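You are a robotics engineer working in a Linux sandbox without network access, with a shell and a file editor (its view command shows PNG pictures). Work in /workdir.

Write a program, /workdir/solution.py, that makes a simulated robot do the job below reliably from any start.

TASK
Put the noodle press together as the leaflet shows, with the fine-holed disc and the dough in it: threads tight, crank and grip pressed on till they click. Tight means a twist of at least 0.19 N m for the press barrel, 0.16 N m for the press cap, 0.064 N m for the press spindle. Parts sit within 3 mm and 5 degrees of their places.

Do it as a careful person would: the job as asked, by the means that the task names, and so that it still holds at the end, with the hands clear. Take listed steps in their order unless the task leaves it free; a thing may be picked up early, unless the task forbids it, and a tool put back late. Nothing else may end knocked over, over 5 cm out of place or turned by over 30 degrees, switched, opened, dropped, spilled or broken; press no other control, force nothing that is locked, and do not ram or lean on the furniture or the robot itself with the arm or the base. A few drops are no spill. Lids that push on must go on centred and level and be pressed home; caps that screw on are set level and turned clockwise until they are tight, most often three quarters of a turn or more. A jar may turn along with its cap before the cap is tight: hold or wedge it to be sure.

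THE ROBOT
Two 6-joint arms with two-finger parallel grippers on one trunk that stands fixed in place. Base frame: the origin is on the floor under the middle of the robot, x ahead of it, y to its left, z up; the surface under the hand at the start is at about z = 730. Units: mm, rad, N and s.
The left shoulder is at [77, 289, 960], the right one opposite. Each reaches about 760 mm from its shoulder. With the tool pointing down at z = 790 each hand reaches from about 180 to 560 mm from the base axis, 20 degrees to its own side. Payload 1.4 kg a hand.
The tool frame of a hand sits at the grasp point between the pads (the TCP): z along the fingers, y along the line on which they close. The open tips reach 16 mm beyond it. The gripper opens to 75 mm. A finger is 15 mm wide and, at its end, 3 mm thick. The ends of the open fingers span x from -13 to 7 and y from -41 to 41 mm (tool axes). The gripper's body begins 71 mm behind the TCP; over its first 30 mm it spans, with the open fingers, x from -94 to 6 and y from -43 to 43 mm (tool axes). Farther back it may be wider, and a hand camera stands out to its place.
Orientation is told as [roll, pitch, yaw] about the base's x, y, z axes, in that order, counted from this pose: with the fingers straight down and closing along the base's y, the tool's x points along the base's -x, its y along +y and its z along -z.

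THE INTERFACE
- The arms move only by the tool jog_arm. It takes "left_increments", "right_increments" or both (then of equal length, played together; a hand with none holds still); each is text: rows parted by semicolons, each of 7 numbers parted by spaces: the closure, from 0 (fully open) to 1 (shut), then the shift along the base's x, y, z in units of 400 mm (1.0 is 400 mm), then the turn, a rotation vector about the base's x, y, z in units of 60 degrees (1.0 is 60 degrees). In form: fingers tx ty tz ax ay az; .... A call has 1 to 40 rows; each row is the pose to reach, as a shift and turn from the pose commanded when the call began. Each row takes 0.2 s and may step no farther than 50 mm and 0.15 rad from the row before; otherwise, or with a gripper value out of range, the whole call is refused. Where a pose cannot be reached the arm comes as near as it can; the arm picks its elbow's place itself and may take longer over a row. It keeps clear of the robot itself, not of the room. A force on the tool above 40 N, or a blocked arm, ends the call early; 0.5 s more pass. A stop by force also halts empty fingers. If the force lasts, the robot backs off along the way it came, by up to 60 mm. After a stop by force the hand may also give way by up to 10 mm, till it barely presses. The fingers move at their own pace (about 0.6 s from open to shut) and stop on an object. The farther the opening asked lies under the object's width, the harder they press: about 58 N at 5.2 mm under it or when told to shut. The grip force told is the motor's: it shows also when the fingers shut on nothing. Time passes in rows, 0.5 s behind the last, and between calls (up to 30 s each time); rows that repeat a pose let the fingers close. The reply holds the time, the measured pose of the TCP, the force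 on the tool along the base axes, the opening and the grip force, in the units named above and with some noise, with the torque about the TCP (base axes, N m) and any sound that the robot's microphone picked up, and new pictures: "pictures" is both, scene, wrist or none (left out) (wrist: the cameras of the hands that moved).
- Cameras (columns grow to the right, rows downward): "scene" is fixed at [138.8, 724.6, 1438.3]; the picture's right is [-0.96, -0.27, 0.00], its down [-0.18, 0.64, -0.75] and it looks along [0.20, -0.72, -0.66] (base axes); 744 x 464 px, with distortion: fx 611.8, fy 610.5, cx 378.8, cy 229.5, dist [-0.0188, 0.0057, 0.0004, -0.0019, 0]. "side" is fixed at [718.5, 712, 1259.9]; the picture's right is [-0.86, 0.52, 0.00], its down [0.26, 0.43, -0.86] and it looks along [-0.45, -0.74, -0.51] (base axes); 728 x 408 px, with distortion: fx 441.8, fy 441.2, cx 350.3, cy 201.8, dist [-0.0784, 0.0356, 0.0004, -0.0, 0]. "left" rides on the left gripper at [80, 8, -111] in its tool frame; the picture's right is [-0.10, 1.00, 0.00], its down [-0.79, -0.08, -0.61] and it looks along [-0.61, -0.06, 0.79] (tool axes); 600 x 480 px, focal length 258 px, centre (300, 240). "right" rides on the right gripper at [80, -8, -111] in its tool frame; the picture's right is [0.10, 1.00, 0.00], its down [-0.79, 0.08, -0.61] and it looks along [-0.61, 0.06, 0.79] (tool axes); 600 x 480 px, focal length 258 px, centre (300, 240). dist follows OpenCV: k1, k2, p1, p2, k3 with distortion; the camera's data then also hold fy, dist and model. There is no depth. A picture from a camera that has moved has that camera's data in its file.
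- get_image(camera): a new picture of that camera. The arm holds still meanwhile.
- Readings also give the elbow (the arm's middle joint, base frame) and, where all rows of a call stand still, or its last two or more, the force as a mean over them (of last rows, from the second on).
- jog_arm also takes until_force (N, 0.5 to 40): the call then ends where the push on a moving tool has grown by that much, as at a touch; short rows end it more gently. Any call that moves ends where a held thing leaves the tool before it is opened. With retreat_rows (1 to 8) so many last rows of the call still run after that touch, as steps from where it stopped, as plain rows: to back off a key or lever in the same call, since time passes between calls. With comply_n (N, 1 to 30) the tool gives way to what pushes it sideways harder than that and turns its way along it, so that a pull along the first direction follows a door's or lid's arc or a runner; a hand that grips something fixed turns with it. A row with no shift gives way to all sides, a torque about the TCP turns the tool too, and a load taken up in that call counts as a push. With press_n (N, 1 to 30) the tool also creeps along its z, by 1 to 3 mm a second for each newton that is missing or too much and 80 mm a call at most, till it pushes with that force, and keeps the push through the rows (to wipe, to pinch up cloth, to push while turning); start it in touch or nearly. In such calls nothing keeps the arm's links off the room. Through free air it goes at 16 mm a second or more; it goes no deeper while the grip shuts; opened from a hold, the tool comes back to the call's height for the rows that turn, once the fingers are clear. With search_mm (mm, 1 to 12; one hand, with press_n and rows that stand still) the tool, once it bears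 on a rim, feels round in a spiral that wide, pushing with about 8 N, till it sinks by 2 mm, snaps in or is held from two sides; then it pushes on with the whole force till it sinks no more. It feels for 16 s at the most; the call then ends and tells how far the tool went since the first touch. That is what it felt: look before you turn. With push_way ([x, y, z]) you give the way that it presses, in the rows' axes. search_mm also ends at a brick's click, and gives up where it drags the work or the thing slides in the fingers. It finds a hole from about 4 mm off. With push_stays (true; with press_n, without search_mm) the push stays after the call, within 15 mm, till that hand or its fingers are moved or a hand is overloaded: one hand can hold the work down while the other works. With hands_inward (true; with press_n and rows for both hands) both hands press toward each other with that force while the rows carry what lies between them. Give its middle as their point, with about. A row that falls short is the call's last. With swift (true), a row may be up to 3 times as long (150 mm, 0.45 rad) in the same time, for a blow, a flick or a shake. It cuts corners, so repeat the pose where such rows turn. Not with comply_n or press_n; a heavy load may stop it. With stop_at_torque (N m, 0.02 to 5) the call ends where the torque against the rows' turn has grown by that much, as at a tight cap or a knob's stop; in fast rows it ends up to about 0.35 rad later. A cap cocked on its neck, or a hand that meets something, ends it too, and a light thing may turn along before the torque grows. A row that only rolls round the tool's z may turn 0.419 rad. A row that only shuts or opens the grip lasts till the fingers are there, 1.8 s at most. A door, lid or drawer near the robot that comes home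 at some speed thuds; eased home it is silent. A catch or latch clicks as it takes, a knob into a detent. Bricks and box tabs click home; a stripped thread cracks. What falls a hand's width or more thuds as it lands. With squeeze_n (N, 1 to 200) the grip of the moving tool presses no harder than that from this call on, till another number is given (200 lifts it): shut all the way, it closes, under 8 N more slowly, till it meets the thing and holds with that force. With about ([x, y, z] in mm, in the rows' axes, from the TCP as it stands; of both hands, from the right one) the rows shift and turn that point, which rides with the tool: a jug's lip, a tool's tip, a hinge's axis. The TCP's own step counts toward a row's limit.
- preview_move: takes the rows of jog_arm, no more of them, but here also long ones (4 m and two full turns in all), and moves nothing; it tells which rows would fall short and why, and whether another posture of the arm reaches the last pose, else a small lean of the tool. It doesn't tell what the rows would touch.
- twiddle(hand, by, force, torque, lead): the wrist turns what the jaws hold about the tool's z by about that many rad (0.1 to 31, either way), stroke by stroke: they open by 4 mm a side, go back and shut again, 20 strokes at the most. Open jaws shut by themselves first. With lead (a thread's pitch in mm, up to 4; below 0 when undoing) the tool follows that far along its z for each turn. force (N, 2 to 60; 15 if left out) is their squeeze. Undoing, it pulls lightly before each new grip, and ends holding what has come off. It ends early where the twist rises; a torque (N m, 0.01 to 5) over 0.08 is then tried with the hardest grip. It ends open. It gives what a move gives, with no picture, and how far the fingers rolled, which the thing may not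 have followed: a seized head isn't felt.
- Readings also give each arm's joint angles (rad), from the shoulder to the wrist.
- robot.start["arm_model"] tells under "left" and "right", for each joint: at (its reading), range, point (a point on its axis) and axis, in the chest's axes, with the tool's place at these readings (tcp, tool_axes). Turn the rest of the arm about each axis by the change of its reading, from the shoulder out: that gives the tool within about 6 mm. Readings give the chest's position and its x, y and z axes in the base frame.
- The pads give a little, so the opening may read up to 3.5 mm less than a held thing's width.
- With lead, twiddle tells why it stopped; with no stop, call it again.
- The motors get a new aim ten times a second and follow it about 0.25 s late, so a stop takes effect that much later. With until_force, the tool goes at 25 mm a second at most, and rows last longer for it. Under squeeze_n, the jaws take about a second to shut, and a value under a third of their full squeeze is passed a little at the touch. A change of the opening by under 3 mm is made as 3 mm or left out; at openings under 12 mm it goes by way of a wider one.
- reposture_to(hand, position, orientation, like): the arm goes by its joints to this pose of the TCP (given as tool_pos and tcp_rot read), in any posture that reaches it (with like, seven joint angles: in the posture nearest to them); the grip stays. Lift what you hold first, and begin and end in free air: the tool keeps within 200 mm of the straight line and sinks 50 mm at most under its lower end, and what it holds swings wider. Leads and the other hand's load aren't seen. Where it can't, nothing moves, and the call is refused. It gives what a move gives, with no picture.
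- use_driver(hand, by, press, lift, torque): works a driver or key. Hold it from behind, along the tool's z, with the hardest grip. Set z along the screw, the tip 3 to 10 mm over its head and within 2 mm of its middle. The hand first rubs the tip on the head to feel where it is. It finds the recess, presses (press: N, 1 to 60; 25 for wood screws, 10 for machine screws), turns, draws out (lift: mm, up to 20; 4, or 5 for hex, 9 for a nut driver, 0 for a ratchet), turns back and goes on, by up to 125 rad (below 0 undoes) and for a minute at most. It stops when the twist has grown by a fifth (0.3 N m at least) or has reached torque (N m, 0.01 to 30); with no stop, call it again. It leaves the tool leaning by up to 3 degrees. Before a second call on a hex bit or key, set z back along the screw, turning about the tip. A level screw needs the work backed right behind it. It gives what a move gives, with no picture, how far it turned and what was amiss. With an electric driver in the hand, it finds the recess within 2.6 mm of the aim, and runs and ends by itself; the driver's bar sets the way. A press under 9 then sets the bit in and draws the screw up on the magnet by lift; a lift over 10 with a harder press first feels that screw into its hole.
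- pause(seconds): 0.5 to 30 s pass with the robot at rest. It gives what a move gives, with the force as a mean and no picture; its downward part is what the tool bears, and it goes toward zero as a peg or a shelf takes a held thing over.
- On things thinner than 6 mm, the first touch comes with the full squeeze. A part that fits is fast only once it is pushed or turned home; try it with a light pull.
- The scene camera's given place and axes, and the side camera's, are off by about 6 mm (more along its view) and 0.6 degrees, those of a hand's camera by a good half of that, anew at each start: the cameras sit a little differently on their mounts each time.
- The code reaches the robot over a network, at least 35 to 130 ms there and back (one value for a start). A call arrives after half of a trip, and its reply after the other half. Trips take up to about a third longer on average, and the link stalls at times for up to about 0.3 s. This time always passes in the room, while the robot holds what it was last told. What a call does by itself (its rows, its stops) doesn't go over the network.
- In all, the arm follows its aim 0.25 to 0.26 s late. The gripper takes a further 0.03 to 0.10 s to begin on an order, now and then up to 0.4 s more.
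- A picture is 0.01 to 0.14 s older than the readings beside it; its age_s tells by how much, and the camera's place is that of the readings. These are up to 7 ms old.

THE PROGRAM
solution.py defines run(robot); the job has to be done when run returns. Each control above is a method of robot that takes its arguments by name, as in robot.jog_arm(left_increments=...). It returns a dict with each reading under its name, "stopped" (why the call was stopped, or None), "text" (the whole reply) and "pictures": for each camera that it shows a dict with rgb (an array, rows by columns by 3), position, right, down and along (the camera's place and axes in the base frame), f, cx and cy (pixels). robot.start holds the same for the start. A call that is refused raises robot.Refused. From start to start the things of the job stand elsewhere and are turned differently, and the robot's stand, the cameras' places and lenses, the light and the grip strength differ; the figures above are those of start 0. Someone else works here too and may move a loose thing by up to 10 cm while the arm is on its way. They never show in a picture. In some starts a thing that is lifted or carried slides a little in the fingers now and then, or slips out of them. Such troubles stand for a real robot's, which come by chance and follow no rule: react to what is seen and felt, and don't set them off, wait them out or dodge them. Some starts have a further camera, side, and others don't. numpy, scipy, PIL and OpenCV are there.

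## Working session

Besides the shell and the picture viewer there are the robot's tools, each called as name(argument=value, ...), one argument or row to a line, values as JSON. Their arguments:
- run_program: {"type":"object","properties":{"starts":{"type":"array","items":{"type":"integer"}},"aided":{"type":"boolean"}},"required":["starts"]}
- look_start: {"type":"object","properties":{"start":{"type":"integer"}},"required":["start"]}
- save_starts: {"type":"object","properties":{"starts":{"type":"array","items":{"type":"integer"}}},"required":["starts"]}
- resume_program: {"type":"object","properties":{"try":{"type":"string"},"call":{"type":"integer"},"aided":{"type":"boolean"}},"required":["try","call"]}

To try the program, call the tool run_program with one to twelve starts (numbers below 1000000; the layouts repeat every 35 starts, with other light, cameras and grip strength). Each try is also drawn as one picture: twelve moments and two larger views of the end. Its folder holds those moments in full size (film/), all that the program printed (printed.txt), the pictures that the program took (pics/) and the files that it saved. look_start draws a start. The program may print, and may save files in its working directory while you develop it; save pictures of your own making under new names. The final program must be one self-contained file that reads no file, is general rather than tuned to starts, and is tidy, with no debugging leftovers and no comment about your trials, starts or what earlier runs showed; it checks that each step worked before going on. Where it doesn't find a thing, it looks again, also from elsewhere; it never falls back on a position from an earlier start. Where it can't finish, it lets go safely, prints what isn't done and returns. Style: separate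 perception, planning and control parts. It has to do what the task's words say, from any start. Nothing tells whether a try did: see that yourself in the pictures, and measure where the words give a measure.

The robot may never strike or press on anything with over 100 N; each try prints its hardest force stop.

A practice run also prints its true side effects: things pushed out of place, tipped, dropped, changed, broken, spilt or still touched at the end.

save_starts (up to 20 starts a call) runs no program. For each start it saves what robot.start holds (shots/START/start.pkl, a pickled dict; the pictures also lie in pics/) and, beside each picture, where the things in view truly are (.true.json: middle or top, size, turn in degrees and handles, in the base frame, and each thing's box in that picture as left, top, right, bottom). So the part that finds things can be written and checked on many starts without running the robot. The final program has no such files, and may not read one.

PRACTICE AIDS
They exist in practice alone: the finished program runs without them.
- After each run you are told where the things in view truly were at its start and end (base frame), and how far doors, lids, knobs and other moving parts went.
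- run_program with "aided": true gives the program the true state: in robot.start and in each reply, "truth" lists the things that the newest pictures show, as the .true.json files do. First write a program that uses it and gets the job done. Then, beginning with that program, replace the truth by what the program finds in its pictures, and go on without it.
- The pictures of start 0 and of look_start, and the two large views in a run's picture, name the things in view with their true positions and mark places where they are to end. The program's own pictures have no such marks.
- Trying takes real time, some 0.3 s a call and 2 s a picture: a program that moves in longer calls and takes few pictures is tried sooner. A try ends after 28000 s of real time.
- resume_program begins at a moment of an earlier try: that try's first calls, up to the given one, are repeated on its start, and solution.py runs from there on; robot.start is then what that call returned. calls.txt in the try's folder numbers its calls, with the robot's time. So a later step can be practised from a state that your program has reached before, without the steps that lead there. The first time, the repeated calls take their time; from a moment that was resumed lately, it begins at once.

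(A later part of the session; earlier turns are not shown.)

```bash
cd /workdir && cat src/42_grasps.py src/46_steps.py
```

```text
# =============================================================================
# Planning: grasps and transfers
# =============================================================================

@dataclass(eq=False)
class Hold:
    """A way to hold a part: across width at a height on its axis, depth beyond the TCP, leaning by tilt.

    The hand aims lower by the length dig, so that the fingertips are sure to bear on the board. The jaws come
    wider than the part by gape. A makeshift is only good for fetching a part from an awkward place.
    """

    width: float
    height: float
    depth: float
    tilt: float
    merit: float = 0.0
    frame: np.ndarray = field(default_factory=lambda: np.eye(4))
    dig: float = 0.0
    gape: float = 16.0
    makeshift: bool = False

    @property
    def jaws(self):
        """The opening to come with."""
        return min(FULL_OPENING, self.width + self.gape)

    def grasps(self, spins):
        """The tool's poses in the part's frame, from these sides."""
        axes = hand_axes(spins, self.tilt)
        return self.frame @ pose(self.height * Z - self.depth * axes[..., 2], axes)


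def holds(width, height, depth, tilts, best=0.0, merit=0.0, frame=np.eye(4)):
    """Holds at several tilts (degrees); the nearer to the best tilt, the better."""
    return [Hold(width, height, depth, np.radians(tilt), merit - abs(tilt - best) / 12, frame) for tilt in tilts]


def low_holds(width, foot, tilts, best=0.0, merit=0.0, dig=0.0):
    """Holds with the fingertips' lowest corner at the height foot."""
    out = holds(width, foot, 10, tilts, best, merit)
    for hold in out:
        hold.height += 6 * np.cos(hold.tilt) + max(7 * np.sin(hold.tilt), -10 * np.sin(hold.tilt))
        hold.dig = dig
    return out


def makeshifts(width, heights, *kinds):
    """Makeshift holds for a part on its side; each kind is a depth, a gape and a merit."""
    return [Hold(width, height, depth, np.radians(sign * tilt), merit, gape=gape, makeshift=True)
            for height in heights for depth, gape, merit in kinds for sign in (1, -1) for tilt in range(40, 150, 10)]


def ordinary(hold):
    return not hold.makeshift


@dataclass
class Part:
    """How a part is handled: its holds, the squeeze, and the sides from which it can be taken.

    leans lists the angles at which it can be set down. A soft part is pressed in by give and no more. It is
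    lifted clear by rise, and in the press the jaws may open by leeway. A reversible part is alike at both ends.
    """

    holds: list
    squeeze: float
    spins: np.ndarray = field(default_factory=lambda: np.radians(np.arange(0, 360, 15)))
    round: bool = True
    leans: tuple = (0.0,)
    give: float = 0.0
    rise: float = 30.0
    leeway: float = 16.0
    reversible: bool = False

    @cached_property
    def grasps(self):
        return np.array([hold.grasps(self.spins) for hold in self.holds])


# A part that is set down askew falls back on its foot.
ASKEW, FLAT = 0.6, np.pi / 2
HANDLE_FRAME = pose([0, 0, 9.5]) @ ALONG_X
STEEP = (-100, -85, -70, -55, -45, -35, -20, 0, 20, 35, 45, 55, 70, 85, 100, 115, 130)
GENTLE = (-30, -15, 0, 10, 20, 30, 40, 48)
PARTS = {
    "ring": Part(low_holds(61, 3, GENTLE, 10), 200, round=False),
    "disc": Part(holds(49, 1.1, 11, (-10, 0, 10, 20, 30, 37), 0) + low_holds(49, 1.3, (0, 7), 0, -20, dig=6), 18, leans=(), leeway=6),
    "barrel": Part(holds(51, 78, 0, STEEP, 30) + holds(50, 95, 3, STEEP[:-3], 20, -1)
                   + makeshifts(51, (22, 50, 85), (5, 16, -16), (9, 11, -26)), 200, leans=(0.0, FLAT)),
    "dough": Part(holds(41, 70, 6, STEEP[2:-3], 10) + holds(41, 45, 2, STEEP + (145,), 40, -15)
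                  + makeshifts(41, (48, 60, 71), (5, 16, -18), (9, 11, -28)), 200, leans=(0.0, FLAT), give=6, reversible=True),
    "piston": Part(low_holds(16, 12.5, GENTLE + (-42, 60, 70, 80)) + low_holds(42.6, 2, GENTLE, merit=-15), 30,
                   leans=(0.0, ASKEW), leeway=9),
    "cap": Part(low_holds(57.5, 2.5, GENTLE + (-42, 60, 70)) + low_holds(23.6, 17, GENTLE, merit=-3), 200, leans=(0.0, ASKEW)),
    "spindle": Part(holds(21.2, 103, 3, GENTLE + (60,)) + holds(21.2, 103, 12, (-105, -90, -75, -60, -45, 45, 60, 75, 90, 105), 0, -5),
                    200, leans=(FLAT,), rise=50),
    "crank": Part(low_holds(19, 3.8, (-40, -30, -20, -10, 0, 10, 20, 30, 40), 5), 200, np.array([0, np.pi]), round=False),
    "grip": Part(holds(21, 19, 10, STEEP, 30) + makeshifts(21, (9, 19, 28), (12, 16, -16), (12, 8, -26)), 200, leans=(0.0, FLAT)),
}
RIM = Part(low_holds(61, 16, (0, 10, 20, 30)), 12)
HANDLE = Part(holds(19, 110, 11.5, (-58, -52, -46), -30, 0, HANDLE_FRAME), 200, np.array([np.pi]), round=False)


@dataclass
class Stand:
    """A pose of a part, with each side's scores (holds, spins) for handling it there, and the stand that it falls into."""

    pose: np.ndarray
    scores: dict
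    merit: float = 0.0
    fallen: "Stand" = None

    @property
    def best(self):
        return max(scores.max() for scores in self.scores.values())

    @property
    def settled(self):
        return self.fallen or self


@dataclass
class Transfer:
    """One hand takes a part at grasp (the tool in the part's frame) and lets it go with the tool at release.

    choice is the grasp's place in the part's table of holds and spins.
    """

    side: str
    hold: Hold
    grasp: np.ndarray
    goal: np.ndarray
    release: np.ndarray
    choice: tuple


def withdrawn(tools, distance):
    return tools @ pose([0, 0, -distance])


def strain(q):
    """How unsteady the arm is for being stretched out."""
    return 8 * ramp(q[..., 2], 1.0, 0.7) + 60 * ramp(q[..., 2], 0.7, 0.4)


def upright(spot, yaw=0.0):
    return pose(spot, turn(yaw * Z))


def resting(shape, spot, yaw, lean):
    """A part with its middle over a spot, its top leaning toward the heading yaw."""
    axes = turn(yaw * Z) @ turn(lean * Y)
    return pose(spot - (axes @ shape.middle) * [1, 1, 0] - (shape.corners @ axes[2]).min() * Z, axes)


class GraspPlanner:
    """Chooses hands, holds and spots to set things down by trying them all against the room."""

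    STAND_OFF = 45.0
    TRANSFER_COST = 45.0

    def __init__(self, room):
        self.room = room
        self.parked = {side: Posture(room.chains[side].ik(pose([240, -400, 985] * MIRROR[side], hand_axes(-0.5 * MIRROR[side][1], 0.1))))
                       for side in SIDES}

    def rate(self, side, name, part, thing, rise=30.0, close=(), others=None, usable=ordinary):
        """Scores (holds, spins) for handling a part, placed as thing, that comes or goes rise mm upright.

        The score is -inf where there is no room, and for holds that are not usable.
        """
        room, chain, where = self.room, self.room.chains[side], thing.pose
        scores, tools = np.full(part.grasps.shape[:2], -np.inf), where @ part.grasps
        able = (tools[..., 2, 2] < 0.2) & np.array([[usable(hold)] for hold in part.holds])
        able[able] = chain.room(chain.ik(tools[able])) > room.JOINT_ROOM + 0.04
        sizes = np.array([[(hold.width, hold.jaws)] for hold in part.holds])
        for width, jaws in np.unique(sizes[able.any(1), 0], axis=0):
            def clearance(q):
                return room.clearance(side, Posture(q, jaws), close, (name,), others or self.parked[other_side(side)])

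            these = able & (sizes == (width, jaws)).all(-1)
            at_grasp = clearance(chain.ik(tools[these]))
            these[these] = at_grasp >= room.TIGHT
            poses = tools[these]
            way = [poses, shifted(poses, rise * Z), withdrawn(poses, 20), withdrawn(poses, self.STAND_OFF)]
            q = chain.ik(np.stack(way))
            joint_room = chain.room(q).min(0)
            own = room.from_thing(thing, *room.spheres(side, Posture(q[0], width + 3))[:2])
            clear = np.array([at_grasp[at_grasp >= room.TIGHT], clearance(q[1]) - 3, clearance(q[2]) - 2, clearance(q[3]) - 6])
            score = (0.6 * np.minimum(clear, 20).mean(0) + 15 * np.minimum(joint_room, 0.35)
                     - 1.5 * np.abs(q[0, :, 4] - np.pi / 2) - 0.5 * np.abs(q[0, :, 5]) - strain(q).max(0)
                     - 40 * ~room.overlooks(side, way[3], where[:3, 3]))
            good = (clear.min(0) >= room.TIGHT) & (own > -0.5) & (joint_room > room.JOINT_ROOM + 0.04)
            scores[these] = np.where(good & (np.ptp(q, axis=0).max(-1) < 0.9), score, -np.inf)
        return scores + [[hold.merit] for hold in part.holds]

    def stand(self, name, where, merit=0.0, sides=SIDES, **conditions):
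        part, thing = PARTS[name], Thing(SHAPES[name], where)
        return Stand(where, {side: self.rate(side, name, part, thing, **conditions) if side in sides
                             else np.full(part.grasps.shape[:2], -np.inf) for side in SIDES}, merit)

    def present_stand(self, name, **conditions):
        return self.stand(name, self.room.grounded(self.room.things[name]), rise=PARTS[name].rise, **conditions)

    def spots(self, stride):
        """Points on a grid over the board, and how far each lies from the nearer arm's base."""
        x, y = (np.arange(-half + 38, half - 37, stride) for half in BOARD_HALF)
        spots = place(self.room.calibration.board_pose, np.array([(a, b, 0) for a in x for b in y]))
        spans = np.min([np.linalg.norm((spots - chain.base)[:, :2], axis=1) for chain in self.room.chains.values()], 0)
        return [(spot, span) for spot, span in zip(spots, spans) if spot[0] > 230 and span < 560]

    def relays(self, name, lean, usable=ordinary):
        """Stands on free spots of the board, at which a part leans by an angle."""
        shape, part = SHAPES[name], PARTS[name]
        yaws = np.radians(np.arange(0, 360, 45)) if lean or not part.round else [0.0]
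        poses, spans = zip(*[(resting(shape, spot, yaw, lean), span) for spot, span in self.spots(35) for yaw in yaws])
        footing = np.array([self.room.footing(Thing(shape, where), (name,)) for where in poses])
        merits = np.minimum(footing, 55) / 5 - 11 - 8 * (lean > 0) - 20 * ramp(footing, 28, 12) - 8 * ramp(np.array(spans), 440, 560)
        stands = []
        for k in np.argsort(-merits + self.room.random.uniform(0, 3, len(poses))):
            if footing[k] > 12 and len(stands) < 110 and all(np.hypot(*np.multiply(gap(poses[k], s.pose), (1, 90))) > 65 for s in stands):
                stands.append(self.stand(name, poses[k], merits[k], usable=usable))
                if lean == ASKEW:
                    stands[-1].fallen = self.stand(name, upright(at_height(poses[k], BOARD_TOP)[:3, 3]))
        return stands

    def transfers(self, name, ends, close=()):
        """The best series of transfers that brings a part to one of the end stands; empty if there is none."""
        part, start = PARTS[name], self._start(name, ends, close)
        if not ends or not np.isfinite(start.best):
            return []
        handy = [part.holds[k] for scores in start.scores.values() for k in np.argsort(-scores.max(1))[:4] if np.isfinite(scores[k].max())]
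        stands = [start] + ends
        worth, way = self._best_way(part, stands, len(ends))
        for lean in part.leans:
            if worth > (-60 if lean else -25):
                break
            stands += self.relays(name, lean, lambda hold: ordinary(hold) or hold in handy)
            worth, way = self._best_way(part, stands, len(ends))
        return [self._transfer(part, stands[a].settled, stands[b]) for a, b in zip(way, way[1:])]

    def _start(self, name, ends, close):
        """The stand where a part lies. Of the poses that tell the same of a leaning part, the handiest becomes its pose."""
        part, thing = PARTS[name], self.room.things[name]
        poses = [thing.pose]
        if part.round and abs(thing.pose[2, 2]) < 0.98:
            poses += [end_for_end(thing)] * part.reversible
            poses = [where @ pose(rotation=turn(heading(where[2]) * Z)) for where in poses]
        starts = []
        for thing.pose in poses:
            starts.append(self.present_stand(name, close=close, usable=lambda hold: True))
        best = np.argmax([max(self.links(part, [start] + ends)[0, 1:].max(initial=-np.inf), start.best - 60) for start in starts])
        thing.pose = poses[best]
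        return starts[best]

    @staticmethod
    def links(part, stands):
        """The worth of the best single transfer from each stand to each other one."""
        def choices(stand):
            return np.concatenate([stand.scores[side].max(1) if part.round else stand.scores[side].ravel() for side in SIDES])

        arrivals = np.array([choices(stand) + stand.merit for stand in stands])
        return np.array([(choices(stand.settled) + arrivals).max(1) for stand in stands])

    def _best_way(self, part, stands, end_count):
        """The worth of the best way from the first stand to an end stand (they follow it), and its stands."""
        links = self.links(part, stands) - self.TRANSFER_COST
        links[1:1 + end_count] = -np.inf
        worth, ways = links[0], [[0, k] for k in range(len(stands))]
        for _ in range(2):
            longer = worth[:, None] + links
            ways = [ways[j] + [k] if longer[j, k] > worth[k] else ways[k] for k, j in enumerate(longer.argmax(0))]
            worth = np.maximum(worth, longer.max(0))
        end = 1 + worth[1:1 + end_count].argmax()
        return worth[end], ways[end] if np.isfinite(worth[end]) else []

    @staticmethod
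    def _transfer(part, start, end):
        taken, given = (np.array([stand.scores[side] for side in SIDES]) for stand in (start, end))
        total = taken + (given.max(-1, keepdims=True) if part.round else given)
        side, hold, first = np.unravel_index(total.argmax(), total.shape)
        second = given[side, hold].argmax() if part.round else first
        return Transfer(SIDES[side], part.holds[hold], part.grasps[hold, first], end.settled.pose,
                        end.pose @ part.grasps[hold, second], (hold, first))

    @staticmethod
    def releases(part, transfer, ends):
        """Scores, goals and tool poses of the ways to bring a part to the end stands, once it is held for a transfer."""
        hold, first = transfer.choice
        ways = [(end.merit + end.scores[transfer.side][hold, spin], end.pose, end.pose @ part.grasps[hold, spin])
                for end in ends for spin in (range(len(part.spins)) if part.round else [first])]
        return sorted((way for way in ways if np.isfinite(way[0])), key=lambda way: -way[0])
# =============================================================================
# Planning: the steps of the work, and the place for it
# =============================================================================

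TURNER, HOLDER = "right", "left"
PIN = np.array([53.0, 0.0, 0.0])


@dataclass
class Thread:
    """How a part is screwed on: the hold for it, the twist asked (N m), and a squeeze that slips at about three times that.

    The open jaws are over the part when drawn back by clear.
    """

    hold: Hold
    twist: float
    squeeze: float
    pitch: float
    clear: float

    @property
    def proof(self):
        """The wrist's reading (N m) that shows the thread to be well over tight, whatever the joint's own friction."""
        return 0.17 + 1.35 * self.twist


@dataclass
class Step:
    """How a part joins the press. The heights are those of its underside over the ring's.

    It first meets the press at mouth, the hand brings it down to entry, and it is home at seat.
    There at least the share likeness of its edges shows.
    """

    name: str
    mouth: float
    entry: float
    seat: float
    thread: Thread = None
    clicks: bool = False
    likeness: float = 0.45
    usable: object = ordinary

    def scene(self, home):
        """The middle and the size of what a camera has to see while the part goes in: the mouth, and brass below it."""
        lower = max(self.mouth - 200, 0)
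        return at_height(home, BOARD_TOP + self.mouth - lower)[:3, 3], 60 + 0.4 * lower


STEPS = (
    Step("disc", 19.0, 27.0, 4.8, likeness=0.65),
    Step("barrel", 19.0, 15.0, 7.3, Thread(Hold(50, 95, 3, 0), 0.19, 26, 3.0, 52), usable=lambda hold: abs(hold.tilt) < 0.7),
    Step("dough", 117.3, 62.0, 6.5, likeness=0.6, usable=lambda hold: hold.height > 60),
    Step("piston", 117.3, 104.0, 88.3, usable=lambda hold: hold.width < 20),
    Step("cap", 117.3, 114.0, 107.0, Thread(Hold(57.5, 6, 6, 0), 0.16, 23, 3.0, 46), usable=lambda hold: hold.width > 50),
    Step("spindle", 137.0, 131.0, 114.0, Thread(Hold(21.2, 103, 3, 0), 0.064, 22, 4.0, 25)),
    Step("crank", 233.0, 226.0, 222.5, clicks=True),
    Step("grip", 250.5, 238.0, 228.5, clicks=True, usable=lambda hold: abs(hold.tilt) < 1.0),
)
LOOSE = ("barrel", "dough", "piston", "cap", "grip")
# The space that the press and the hand on its handle take up, in the ring's frame.
WORK_SPACE = Shape(Lathe([(0, -15), (62, -15), (62, 260), (0, 260)]), Block([0, -36, -15], [185, 36, 45]),
                   Block([60, -42, 22], [300, 42, 45]), Block([40, -75, 45], [300, 75, 200]))
ROOMY_WORK_SPACE = Shape(Lathe([(0, -15), (85, -15), (85, 100), (0, 100)]), Block([0, -55, -15], [290, 55, 100]))


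def press_shape(places):
    """The ring with the parts that are on it, whose poses are given in its frame."""
    shape = SHAPES["ring"]
    for name, where in places.items():
        if name != "dough":
            shape = shape.joined(SHAPES[name], where)
    return shape


def places_for(step, places):
    """Where the step's part may be home, in the ring's frame; the leaflet's way first."""
    if step.name == "crank":
        yaws = heading(places["spindle"][:3, 0]) + np.pi / 2 * np.arange(4)
        return [upright(step.seat * Z, yaw) for yaw in yaws[np.argsort(np.cos(yaws))]]
    return [upright(step.seat * Z + (places["crank"][:3, :3] @ PIN if step.name == "grip" else 0))]


class SitePlanner:
    """Finds where the press is best put together, and how the hands can work on it there."""

    CLEARING = 25.0

    def __init__(self, room, grasps):
        self.room, self.grasps = room, grasps

    def end_stands(self, step, ring, places):
        """Stands from which the step's part can be let down into the press."""
        lowest = max(step.entry, step.mouth - 8)
        return [self.grasps.stand(step.name, ring @ at_height(where, lowest), -60.0 * rank,
                                  (TURNER,) if step.clicks else SIDES, rise=step.mouth + 14 - lowest, close=("ring",),
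                                  usable=lambda hold: ordinary(hold) and step.usable(hold))
                for rank, where in enumerate(places_for(step, places))]

    def hovering(self, step, transfer, ends, opening, cargo):
        """The goal, and the tool's pose over it, that suit both the carrying hand and the one that looks on; None if out of reach."""
        chain, best, most = self.room.chains[transfer.side], None, -np.inf
        for score, goal, release in self.grasps.releases(PARTS[step.name], transfer, ends)[:12]:
            rises = self.room.things["ring"].pose[2, 3] + step.mouth - goal[2, 3] + np.array([24, 19, 14, 10])
            tools = shifted(release @ inverse(cargo.pose @ cargo.grasp), np.outer(rises, Z))
            able = chain.room(chain.ik(tools)) > self.room.JOINT_ROOM
            if able.any():
                tool = tools[able.argmax()]
                carrier = Posture(chain.ik(tool), opening, cargo)
                views = viewpoints(self.room, *step.scene(goal), {other_side(transfer.side): carrier}, WATCH_DIP, swing_way(tool))
                worth = score - 3 * able.argmax() - 2 * strain(carrier.q) + (views[0][0] + min(len(views), 4) if views else -100)
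                if worth > most:
                    best, most = (goal, tool), worth
        return best

    def spot_for_disc(self, site):
        """The pose of the ring at which a hand best brings the disc to it: where it is, the site, or elsewhere."""
        things, ring = self.room.things, self.room.things["ring"]
        options = [(0, ring.pose), (0, site)]
        options += [(stand.merit - 30, stand.pose) for stand in self.grasps.relays("ring", 0.0)[:30] if stand.best > -20]
        start, worths = self.grasps.present_stand("disc"), []
        for merit, where in options:
            things["ring"] = Thing(ring.shape, where)
            worths.append(merit + self.grasps.links(PARTS["disc"], [start] + self.end_stands(STEPS[0], where, {}))[0, 1])
        things["ring"] = ring
        return options[np.argmax(worths)][1]

    def press_hold(self, side, part, frame=np.eye(4), others=None):
        """The score, the hold and the grasp by which a hand best takes the press at a part, whose pose in it is frame."""
        press = self.room.things["ring"]
        thing = Thing(press.shape.moved(inverse(frame)), press.pose @ frame)
        scores = self.grasps.rate(side, "ring", part, thing, 5, others=others)
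        hold, spin = np.unravel_index(scores.argmax(), scores.shape)
        return scores.max(), part.holds[hold], frame @ part.grasps[hold, spin]

    def rim_holds(self):
        """The best side, hold and grasp for the top of the ring's wall, in each of three directions."""
        scores = np.array([self.grasps.rate(side, "ring", RIM, self.room.things["ring"], 10) for side in SIDES])
        out = []
        for sector in range(3):
            these = np.where((RIM.spins + 0.01) % np.pi // (np.pi / 3) == sector, scores, -np.inf)
            side, hold, spin = np.unravel_index(these.argmax(), these.shape)
            if np.isfinite(these.max()):
                out.append((SIDES[side], RIM.holds[hold], RIM.grasps[hold, spin]))
        return out

    def stroke(self, hold, centre, others):
        """The first and last yaw of the widest clockwise turn that the turning hand can make round a part."""
        chain = self.room.chains[TURNER]
        yaws = heading(centre - chain.base) + np.arange(2.0, -2.0, -0.1)
        q = chain.ik(pose(centre) @ hold.grasps(yaws))
        free = self.room.clearance(TURNER, Posture(q, hold.jaws), skip=("ring",), others=others) >= 3 * self.room.TIGHT
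        runs, count = ndimage.label(free & (chain.room(q) > 0.13))
        widest = yaws[runs == 1 + np.bincount(runs, minlength=2)[1:].argmax()] if count else yaws[:1]
        return widest[0], widest[-1]

    def intruders(self, site):
        """The things that lie in the work space of a site."""
        return [name for name, thing in self.room.things.items()
                if name != "ring" and WORK_SPACE.distance(place(inverse(site) @ thing.pose, thing.shape.corners)).min() < 0]

    def stands_aside(self, name, site):
        """Stands for a part that keep it well away from a site."""
        self.room.things["work space"] = Thing(ROOMY_WORK_SPACE, site)
        try:
            return [stand for lean in PARTS[name].leans for stand in self.grasps.relays(name, lean)]
        finally:
            del self.room.things["work space"]

    def sites(self, steps):
        """Poses of the ring for these steps, the best first, each with the loose parts that have to make room for it."""
        room, things = self.room, self.room.things
        bases = {side: room.chains[side].base for side in SIDES}
        options, present = [], things["ring"].pose
        for site in [present] + [upright(spot, yaw) for spot, _ in self.grasps.spots(15) for yaw in np.radians(np.arange(50, 126, 12))]:
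            reach, span = (np.linalg.norm(site[:2, 3] - bases[side][:2]) for side in (TURNER, HOLDER))
            if 215 < reach < 365 and span < 690:
                inside = self.intruders(site)
                merit = (20 * (site is present) - max(reach - 290, 250 - reach, 0) / 4 - max(span - 560, 0) / 8
                         - 8 * abs(heading(site[:3, 0]) - 1.3))
                options.append((merit - self.CLEARING * len(inside), site, [name for name in inside if name in LOOSE]))
        chosen = []
        for option in sorted(options, key=lambda option: -option[0]):
            if len(chosen) < 16 and all(np.hypot(*np.multiply(gap(option[1], other[1]), (1, 70))) > 35 for other in chosen):
                chosen.append(option)
        try:
            worths = []
            for merit, site, in_the_way in chosen:
                room.things = {name: thing for name, thing in things.items() if name not in in_the_way}
                worths.append(merit + self._worth(site, steps, in_the_way))
        finally:
            room.things = things
        return [chosen[k][1:] for k in np.argsort(worths)[::-1]]

    def _worth(self, site, steps, in_the_way):
        """How well, with the ring at a site, the hands can hold it, turn the threads and take up the parts.

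        Loose parts that the press would hem in are added to in_the_way.
        """
        room, places = self.room, {}
        worth = -200.0 * (room.footing(Thing(SHAPES["ring"], site), ("ring",)) < 14)
        for step in STEPS:
            if step in steps and step.name in room.things:
                room.things.pop("ring", None)
                freely = self.grasps.present_stand(step.name).best
                room.things["ring"] = Thing(press_shape(places), site)
                loss = max(freely, -60) - max(self.grasps.present_stand(step.name).best, -60)
                if loss > self.CLEARING and step.name in LOOSE:
                    in_the_way.append(step.name)
                worth -= min(loss, self.CLEARING) if step.name in LOOSE else 2 * loss
                del room.things[step.name]
            if step in steps and step.thread:
                room.things["ring"] = Thing(press_shape(places), site)
                score, hold, grasp = self.press_hold(HOLDER, HANDLE)
                others = Posture(room.chains[HOLDER].ik(site @ grasp), hold.jaws)
                first, last = self.stroke(step.thread.hold, site[:3, 3] + step.mouth * Z, others)
                worth += max(score, -100) / 2 + 4 * (first - last) - 60 * (first - last < 1.0)
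            places[step.name] = places_for(step, places)[0]
        return worth
```

```bash
cd /workdir && cat dev/mv.py dev/h.py dev/lg.sh dev/th.py dev/go.sh; ls runs | tail -15; ls runs/036_start31 | head -50
```

```text
# moves of things that no hand is near
from lib import *
for run in sorted(sum([glob.glob('/workdir/runs/%s_start*'%a) for a in sys.argv[1:]],[])):
    try: L=pickle.load(open(run+'/log.pkl','rb'))
    except Exception: continue
    last={}; out=[]; prev=None
    for k,d in enumerate(L):
        if 'right_tool_pos' in d: P=[np.array(d[s+'_tool_pos']) for s in SIDES]; prev=prev or P
        for t in d.get('truth') or []:
            n=t['name']; c=np.array(t['centre'])
            if n in last and np.linalg.norm(c-last[n][0])>4 and last[n][0][2]<803 and not (n!='press ring' and n!='press barrel' and 'press ring' in last and np.linalg.norm((last[n][0]-last['press ring'][0])[:2])<60):
                near=min(np.linalg.norm(p-x) for p in P+prev for x in (c,last[n][0]))
                if near>62: out.append('  %d(%d) %s %s->%s y%d->%d near %d'%(k,last[n][2],n[-7:],last[n][0].astype(int),c.astype(int),last[n][1],t['yaw'],near))
            last[n]=(c,t['yaw'],k)
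        prev=P
    print(run.split('/')[-1]); print('\n'.join(out[:7])) if out else None
# harness for the whole job: logging, fit pictures, marks (pickled Job) ; STATE resumes
import io
NAMES={'ring':'press ring','disc':'fine-holed disc','barrel':'press barrel','dough':'dough roll','piston':'press piston','cap':'press cap','spindle':'press spindle','crank':'press crank','grip':'wooden crank grip'}
rad=np.radians; REC=[None]; FITS=open('fits.pkls','wb'); JOB=[None]; LOG=open('log.txt','w'); T0=time.time()
def log(*a): print(REC[0].n,*a,file=LOG,flush=True)
_print=print
def print(*a,**k):
    _print(*a,**k)
    if 'file' not in k: _print(REC[0].n,'PRINT',*a,file=LOG,flush=True)
def shape_name(sh): return next((k for k,v in SHAPES.items() if v.solids[0].__dict__.get('table',v.solids[0]) is sh.solids[0].__dict__.get('table',sh.solids[0]) or k=='crank' and len(sh.holes)),'x')
def tr(*ns): return '; '.join('%s %s y%s t%s %s'%((n,)+tuple(REC[0].truth[NAMES[n]][k] for k in('centre','yaw','tilt','foot_top_z'))) for n in ns if NAMES[n] in REC[0].truth).replace('.0','')
def extra(r): return [l[:150] for l in r['text'].split('\n') if not any(l.startswith(k) for k in('t:','left_','right_','chest','left joints','right joints','stops so'))]
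def st(H): return '%s pos %s F %s T %s w %s gf %s %s'%(H.side,H.pose[:3,3].round(1),H.force,H.torque,H.opening,H.reply[H.side+'_gripper_force'],extra(H.reply))
_fit=fit_shapes; QUIET=[0]
def fit_shapes(bs,shots,reaches=(7,3,2),screens=(),shakes=None):
    pre=[(b.pose,b.spread,b.pivot,b.step) for b in bs]
    cams=_fit(bs,shots,reaches,screens,shakes)
    if QUIET[0]: return cams
    n=REC[0].n; label='_'.join(shape_name(b.shape) for b in bs)
    cv2.imwrite('v%03d_%s.jpg'%(n,label),np.hstack([overlay(x,bs,c,screens) for x,c in zip(shots,cams)]))
    FITS.write(pickle.dumps(dumps(dict(n=n,label=label,shots=[dict(pack(x),free=np.packbits(x.free),frame=np.packbits(x.frame)) for x in shots],cams=cams,bs=bs,pre=pre,screens=screens,reaches=reaches,shakes=shakes,truth=dict(REC[0].truth)))))
    for b in bs: log('   fit',shape_name(b.shape),b.step[:3].round(1),np.degrees(b.step[3:]).round(1),'m %.2f s %.2f'%(b.match,b.seen))
    return cams
def hook(cls,name,before=None,after=None):
    f=getattr(cls,name)
    def g(s,*a,**k):
        if before: before(s,*a,**k)
        r=f(s,*a,**k)
        if after: after(s,r,*a,**k)
        return r
    setattr(cls,name,g)
def mark(name):
    j=JOB[0]; j.room.calibration.shots=[]; j.room.calibration.finger_pixels={}
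    for h in j.mover.hands.values(): h.reply={k:v for k,v in h.reply.items() if k not in('pictures','truth','arm_model')}
    open('state_%s.txt'%name,'w').write(base64.b64encode(dumps((REC[0].n,j))).decode()); log('MARK',name,'t %.0f wall %.0f'%(max(h.reply['t'] for h in j.mover.hands.values()),time.time()-T0))
def _stock(s,r,shots,names):
    QUIET[0]=0; log('stock missing',r,{n:(t.middle.round().astype(int).tolist(),round(float(t.score),2)) for n,t in s.room.things.items() if hasattr(t,'score')})
def _pre_stock(s,shots,names):
    QUIET[0]=1
    if REC[0].n>60: open('stock%d.pkl'%REC[0].n,'wb').write(dumps(([pack(x) for x in shots],names,s.room.things,s.calibration.board_pose,dict(REC[0].truth))))
hook(Scout,'take_stock',_pre_stock,_stock)
hook(GraspPlanner,'transfers',None,lambda s,T,name,*a:log('plan',name,[(t.side,int(round(np.degrees(t.hold.tilt))),round(t.hold.height),t.hold.depth,t.goal[:3,3].round().astype(int).tolist(),round(t.goal[2,2])) for t in T]))
hook(SitePlanner,'sites',None,lambda s,r,*a:log('site',r[0][0][:2,3].round(),'%.0f'%np.degrees(heading(r[0][0][:3,0])),r[0][1]))
hook(SitePlanner,'stroke',None,lambda s,r,h,c,o:None)
hook(Mover,'pick',None,lambda s,h,name,t:log('picked',st(h),tr(name)))
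hook(Mover,'set_down',None,lambda s,r,h,g,*a:log('set down',g.pose[:3,3].round()))
hook(Fitter,'_offset',None,lambda s,o,step,h,*a,**k:log('  off',o[:3,3].round(1),np.degrees(turn_vector(o[:3,:3])).round(1),'F',h.force,tr(step.name,*{'disc':['ring'],'barrel':['ring'],'crank':['spindle'],'spindle':['cap'],'grip':['crank']}.get(step.name,['barrel']))))
hook(Fitter,'_enter',lambda s,step,*a:mark(step.name+'_over'),lambda s,r,step,h,*a:log('enter',r,st(h)))
hook(Hand,'swing',None,lambda s,r,c,a,*x,**k:log('  swing %.1f'%a,st(s)))
hook(Hand,'push',None,lambda s,r,a,f,p:log('  push %.0f'%-f[2],st(s)))
hook(Fitter,'_follow_press',None,lambda s,r,*a:log('  press',s.ring.pose[:3,3].round(1),'%.1f'%list(s.places.values())[-1][2,3],tr(list(s.places)[-1],'ring')))
hook(Fitter,'tighten_up',lambda s:mark('tighten'))
hook(Fitter,'_read_square',None,lambda s,r,*a:log('square %.1f'%np.degrees(heading((s.ring.pose@s.places['spindle'])[:3,0])),tr('spindle')))
hook(Fitter,'screw',lambda s,step:mark(step.name+'_on'))
hook(Fitter,'inspect',None,lambda s,o,step,*a:log('inspect',step.name,None if o is None else (o[:3,3].round(1),np.degrees(turn_vector(o[:3,:3])).round(1),'yaw %.1f'%np.degrees(heading((s.ring.pose@s.places[step.name])[:3,0]))),tr(step.name,'ring')))
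hook(Job,'insist',lambda s,step:mark(step.name))
MOST_TROUBLES=5; TROUBLES=[0]
hook(Fitter,'_leave',lambda s,step,*a:mark(step.name+'_in'))
hook(Fitter,'sweep_in',None,lambda s,r:log('swept',tr('disc','ring')))
class Enough(BaseException): pass
def traced(cls,name):
    f=getattr(cls,name)
    def g(s,*a,**k):
        try: return f(s,*a,**k)
        except Trouble: raise
        except Exception:
            import traceback; log('CRASH',traceback.format_exc()); raise
    setattr(cls,name,g)
for _n in ('do','recover','find_things'): traced(Job,_n)
def _count(s,step):
    TROUBLES[0]+=1
    if TROUBLES[0]>MOST_TROUBLES: raise Enough
hook(Job,'recover',_count)
def run(robot):
    REC[0]=r=Rec(robot)
    try:
        if robot.start['t']>1:
            r.n,JOB[0]=min((loads(base64.b64decode(x)) for x in STATES),key=lambda x:abs(max(h.reply['t'] for h in x[1].mover.hands.values())-robot.start['t']))
            try: (globals().get('script') or Job.carry_on)(JOB[0])
            except Trouble as e: print('Gave up',e)
        else: JOB[0]=Job(r); JOB[0].run()
    except Enough: log('ENOUGH')
    except Exception:
        import traceback; log(traceback.format_exc()); _print('CRASH',traceback.format_exc().splitlines()[-1])
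    finally: r.save(); FITS.close(); log('END wall %.0f'%(time.time()-T0))
#!/bin/bash
# lg.sh RUN from to [all] : log lines between call numbers
d=/workdir/runs/$1; [ -d $d ] || d=$(ls -d /workdir/runs/$1* | head -1)
awk -v a=${2:-0} -v b=${3:-99999} '($1+0>=a && $1+0<=b) || $1!~/^[0-9]+$/' $d/log.txt | grep -v "push -0" | { if [ -z "$4" ]; then grep -v "   fit "; else cat; fi; } | sed -E 's/  +/ /g; s/\[ /[/g; s/, /,/g; s/the commanded pose is now the measured one//; s/ \[\]//' | cut -c1-${W:-190}
import pickle,sys
# th.py RUN name [from to]: truth history of a thing (changes only)
L=pickle.load(open('/workdir/runs/%s/log.pkl'%sys.argv[1],'rb')); last=None
a,b=(int(x) for x in sys.argv[3:5]) if len(sys.argv)>3 else (0,9999)
for n,d in enumerate(L):
    for t in d.get('truth') or []:
        if sys.argv[2] in t['name'] and a<=n<=b:
            k=(t['centre'],t['yaw'],t['tilt'])
            if k!=last: print(n,k,t['foot_top_z']); last=k
#!/bin/bash
# go.sh [RUNDIR:MARK ...] [script.py] : builds solution.py with the harness; a resumed try takes the state nearest in time
cd /workdir; echo "STATES=[" > /tmp/state.py; extra=""
for a in "$@"; do if [[ $a == *.py ]]; then extra="$extra $a"; else d=$(ls -d runs/${a%%:*}* | head -1); m=${a##*:}
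echo "'$(cat $d/state_$m.txt)'," >> /tmp/state.py; echo $d $(grep "MARK $m " $d/log.txt | tail -1); fi; done; echo "]" >> /tmp/state.py
python3 dev/build.py dev/debug.py dev/h.py /tmp/state.py $extra; python3 -m py_compile solution.py
035_start22
035_start3
035_start32
035_start4
035_start9
036_start10
036_start11
036_start14
036_start2
036_start23
036_start24
036_start27
036_start3
036_start31
036_start8
calls.txt
film
film.png
fits.pkls
log.pkl
log.txt
pics
printed.txt
solution.py
state_barrel.txt
state_barrel_in.txt
state_barrel_on.txt
state_barrel_over.txt
state_cap.txt
state_cap_in.txt
state_cap_on.txt
state_cap_over.txt
state_crank.txt
state_crank_in.txt
state_crank_over.txt
state_disc.txt
state_disc_in.txt
state_disc_over.txt
state_dough.txt
state_dough_in.txt
state_dough_over.txt
state_grip.txt
state_piston.txt
state_piston_in.txt
state_piston_over.txt
state_spindle.txt
state_spindle_in.txt
state_spindle_on.txt
state_spindle_over.txt
stock2683.pkl
stock2725.pkl
stock2767.pkl
stock397.pkl
stock96.pkl
texts.txt
v045_ring.jpg
v098_ring.jpg
v1004_ring.jpg
v1018_ring.jpg
v1032_ring.jpg
v103_ring.jpg
v1046_ring.jpg
v105_ring.jpg
v1060_ring.jpg
v1074_ring.jpg
```

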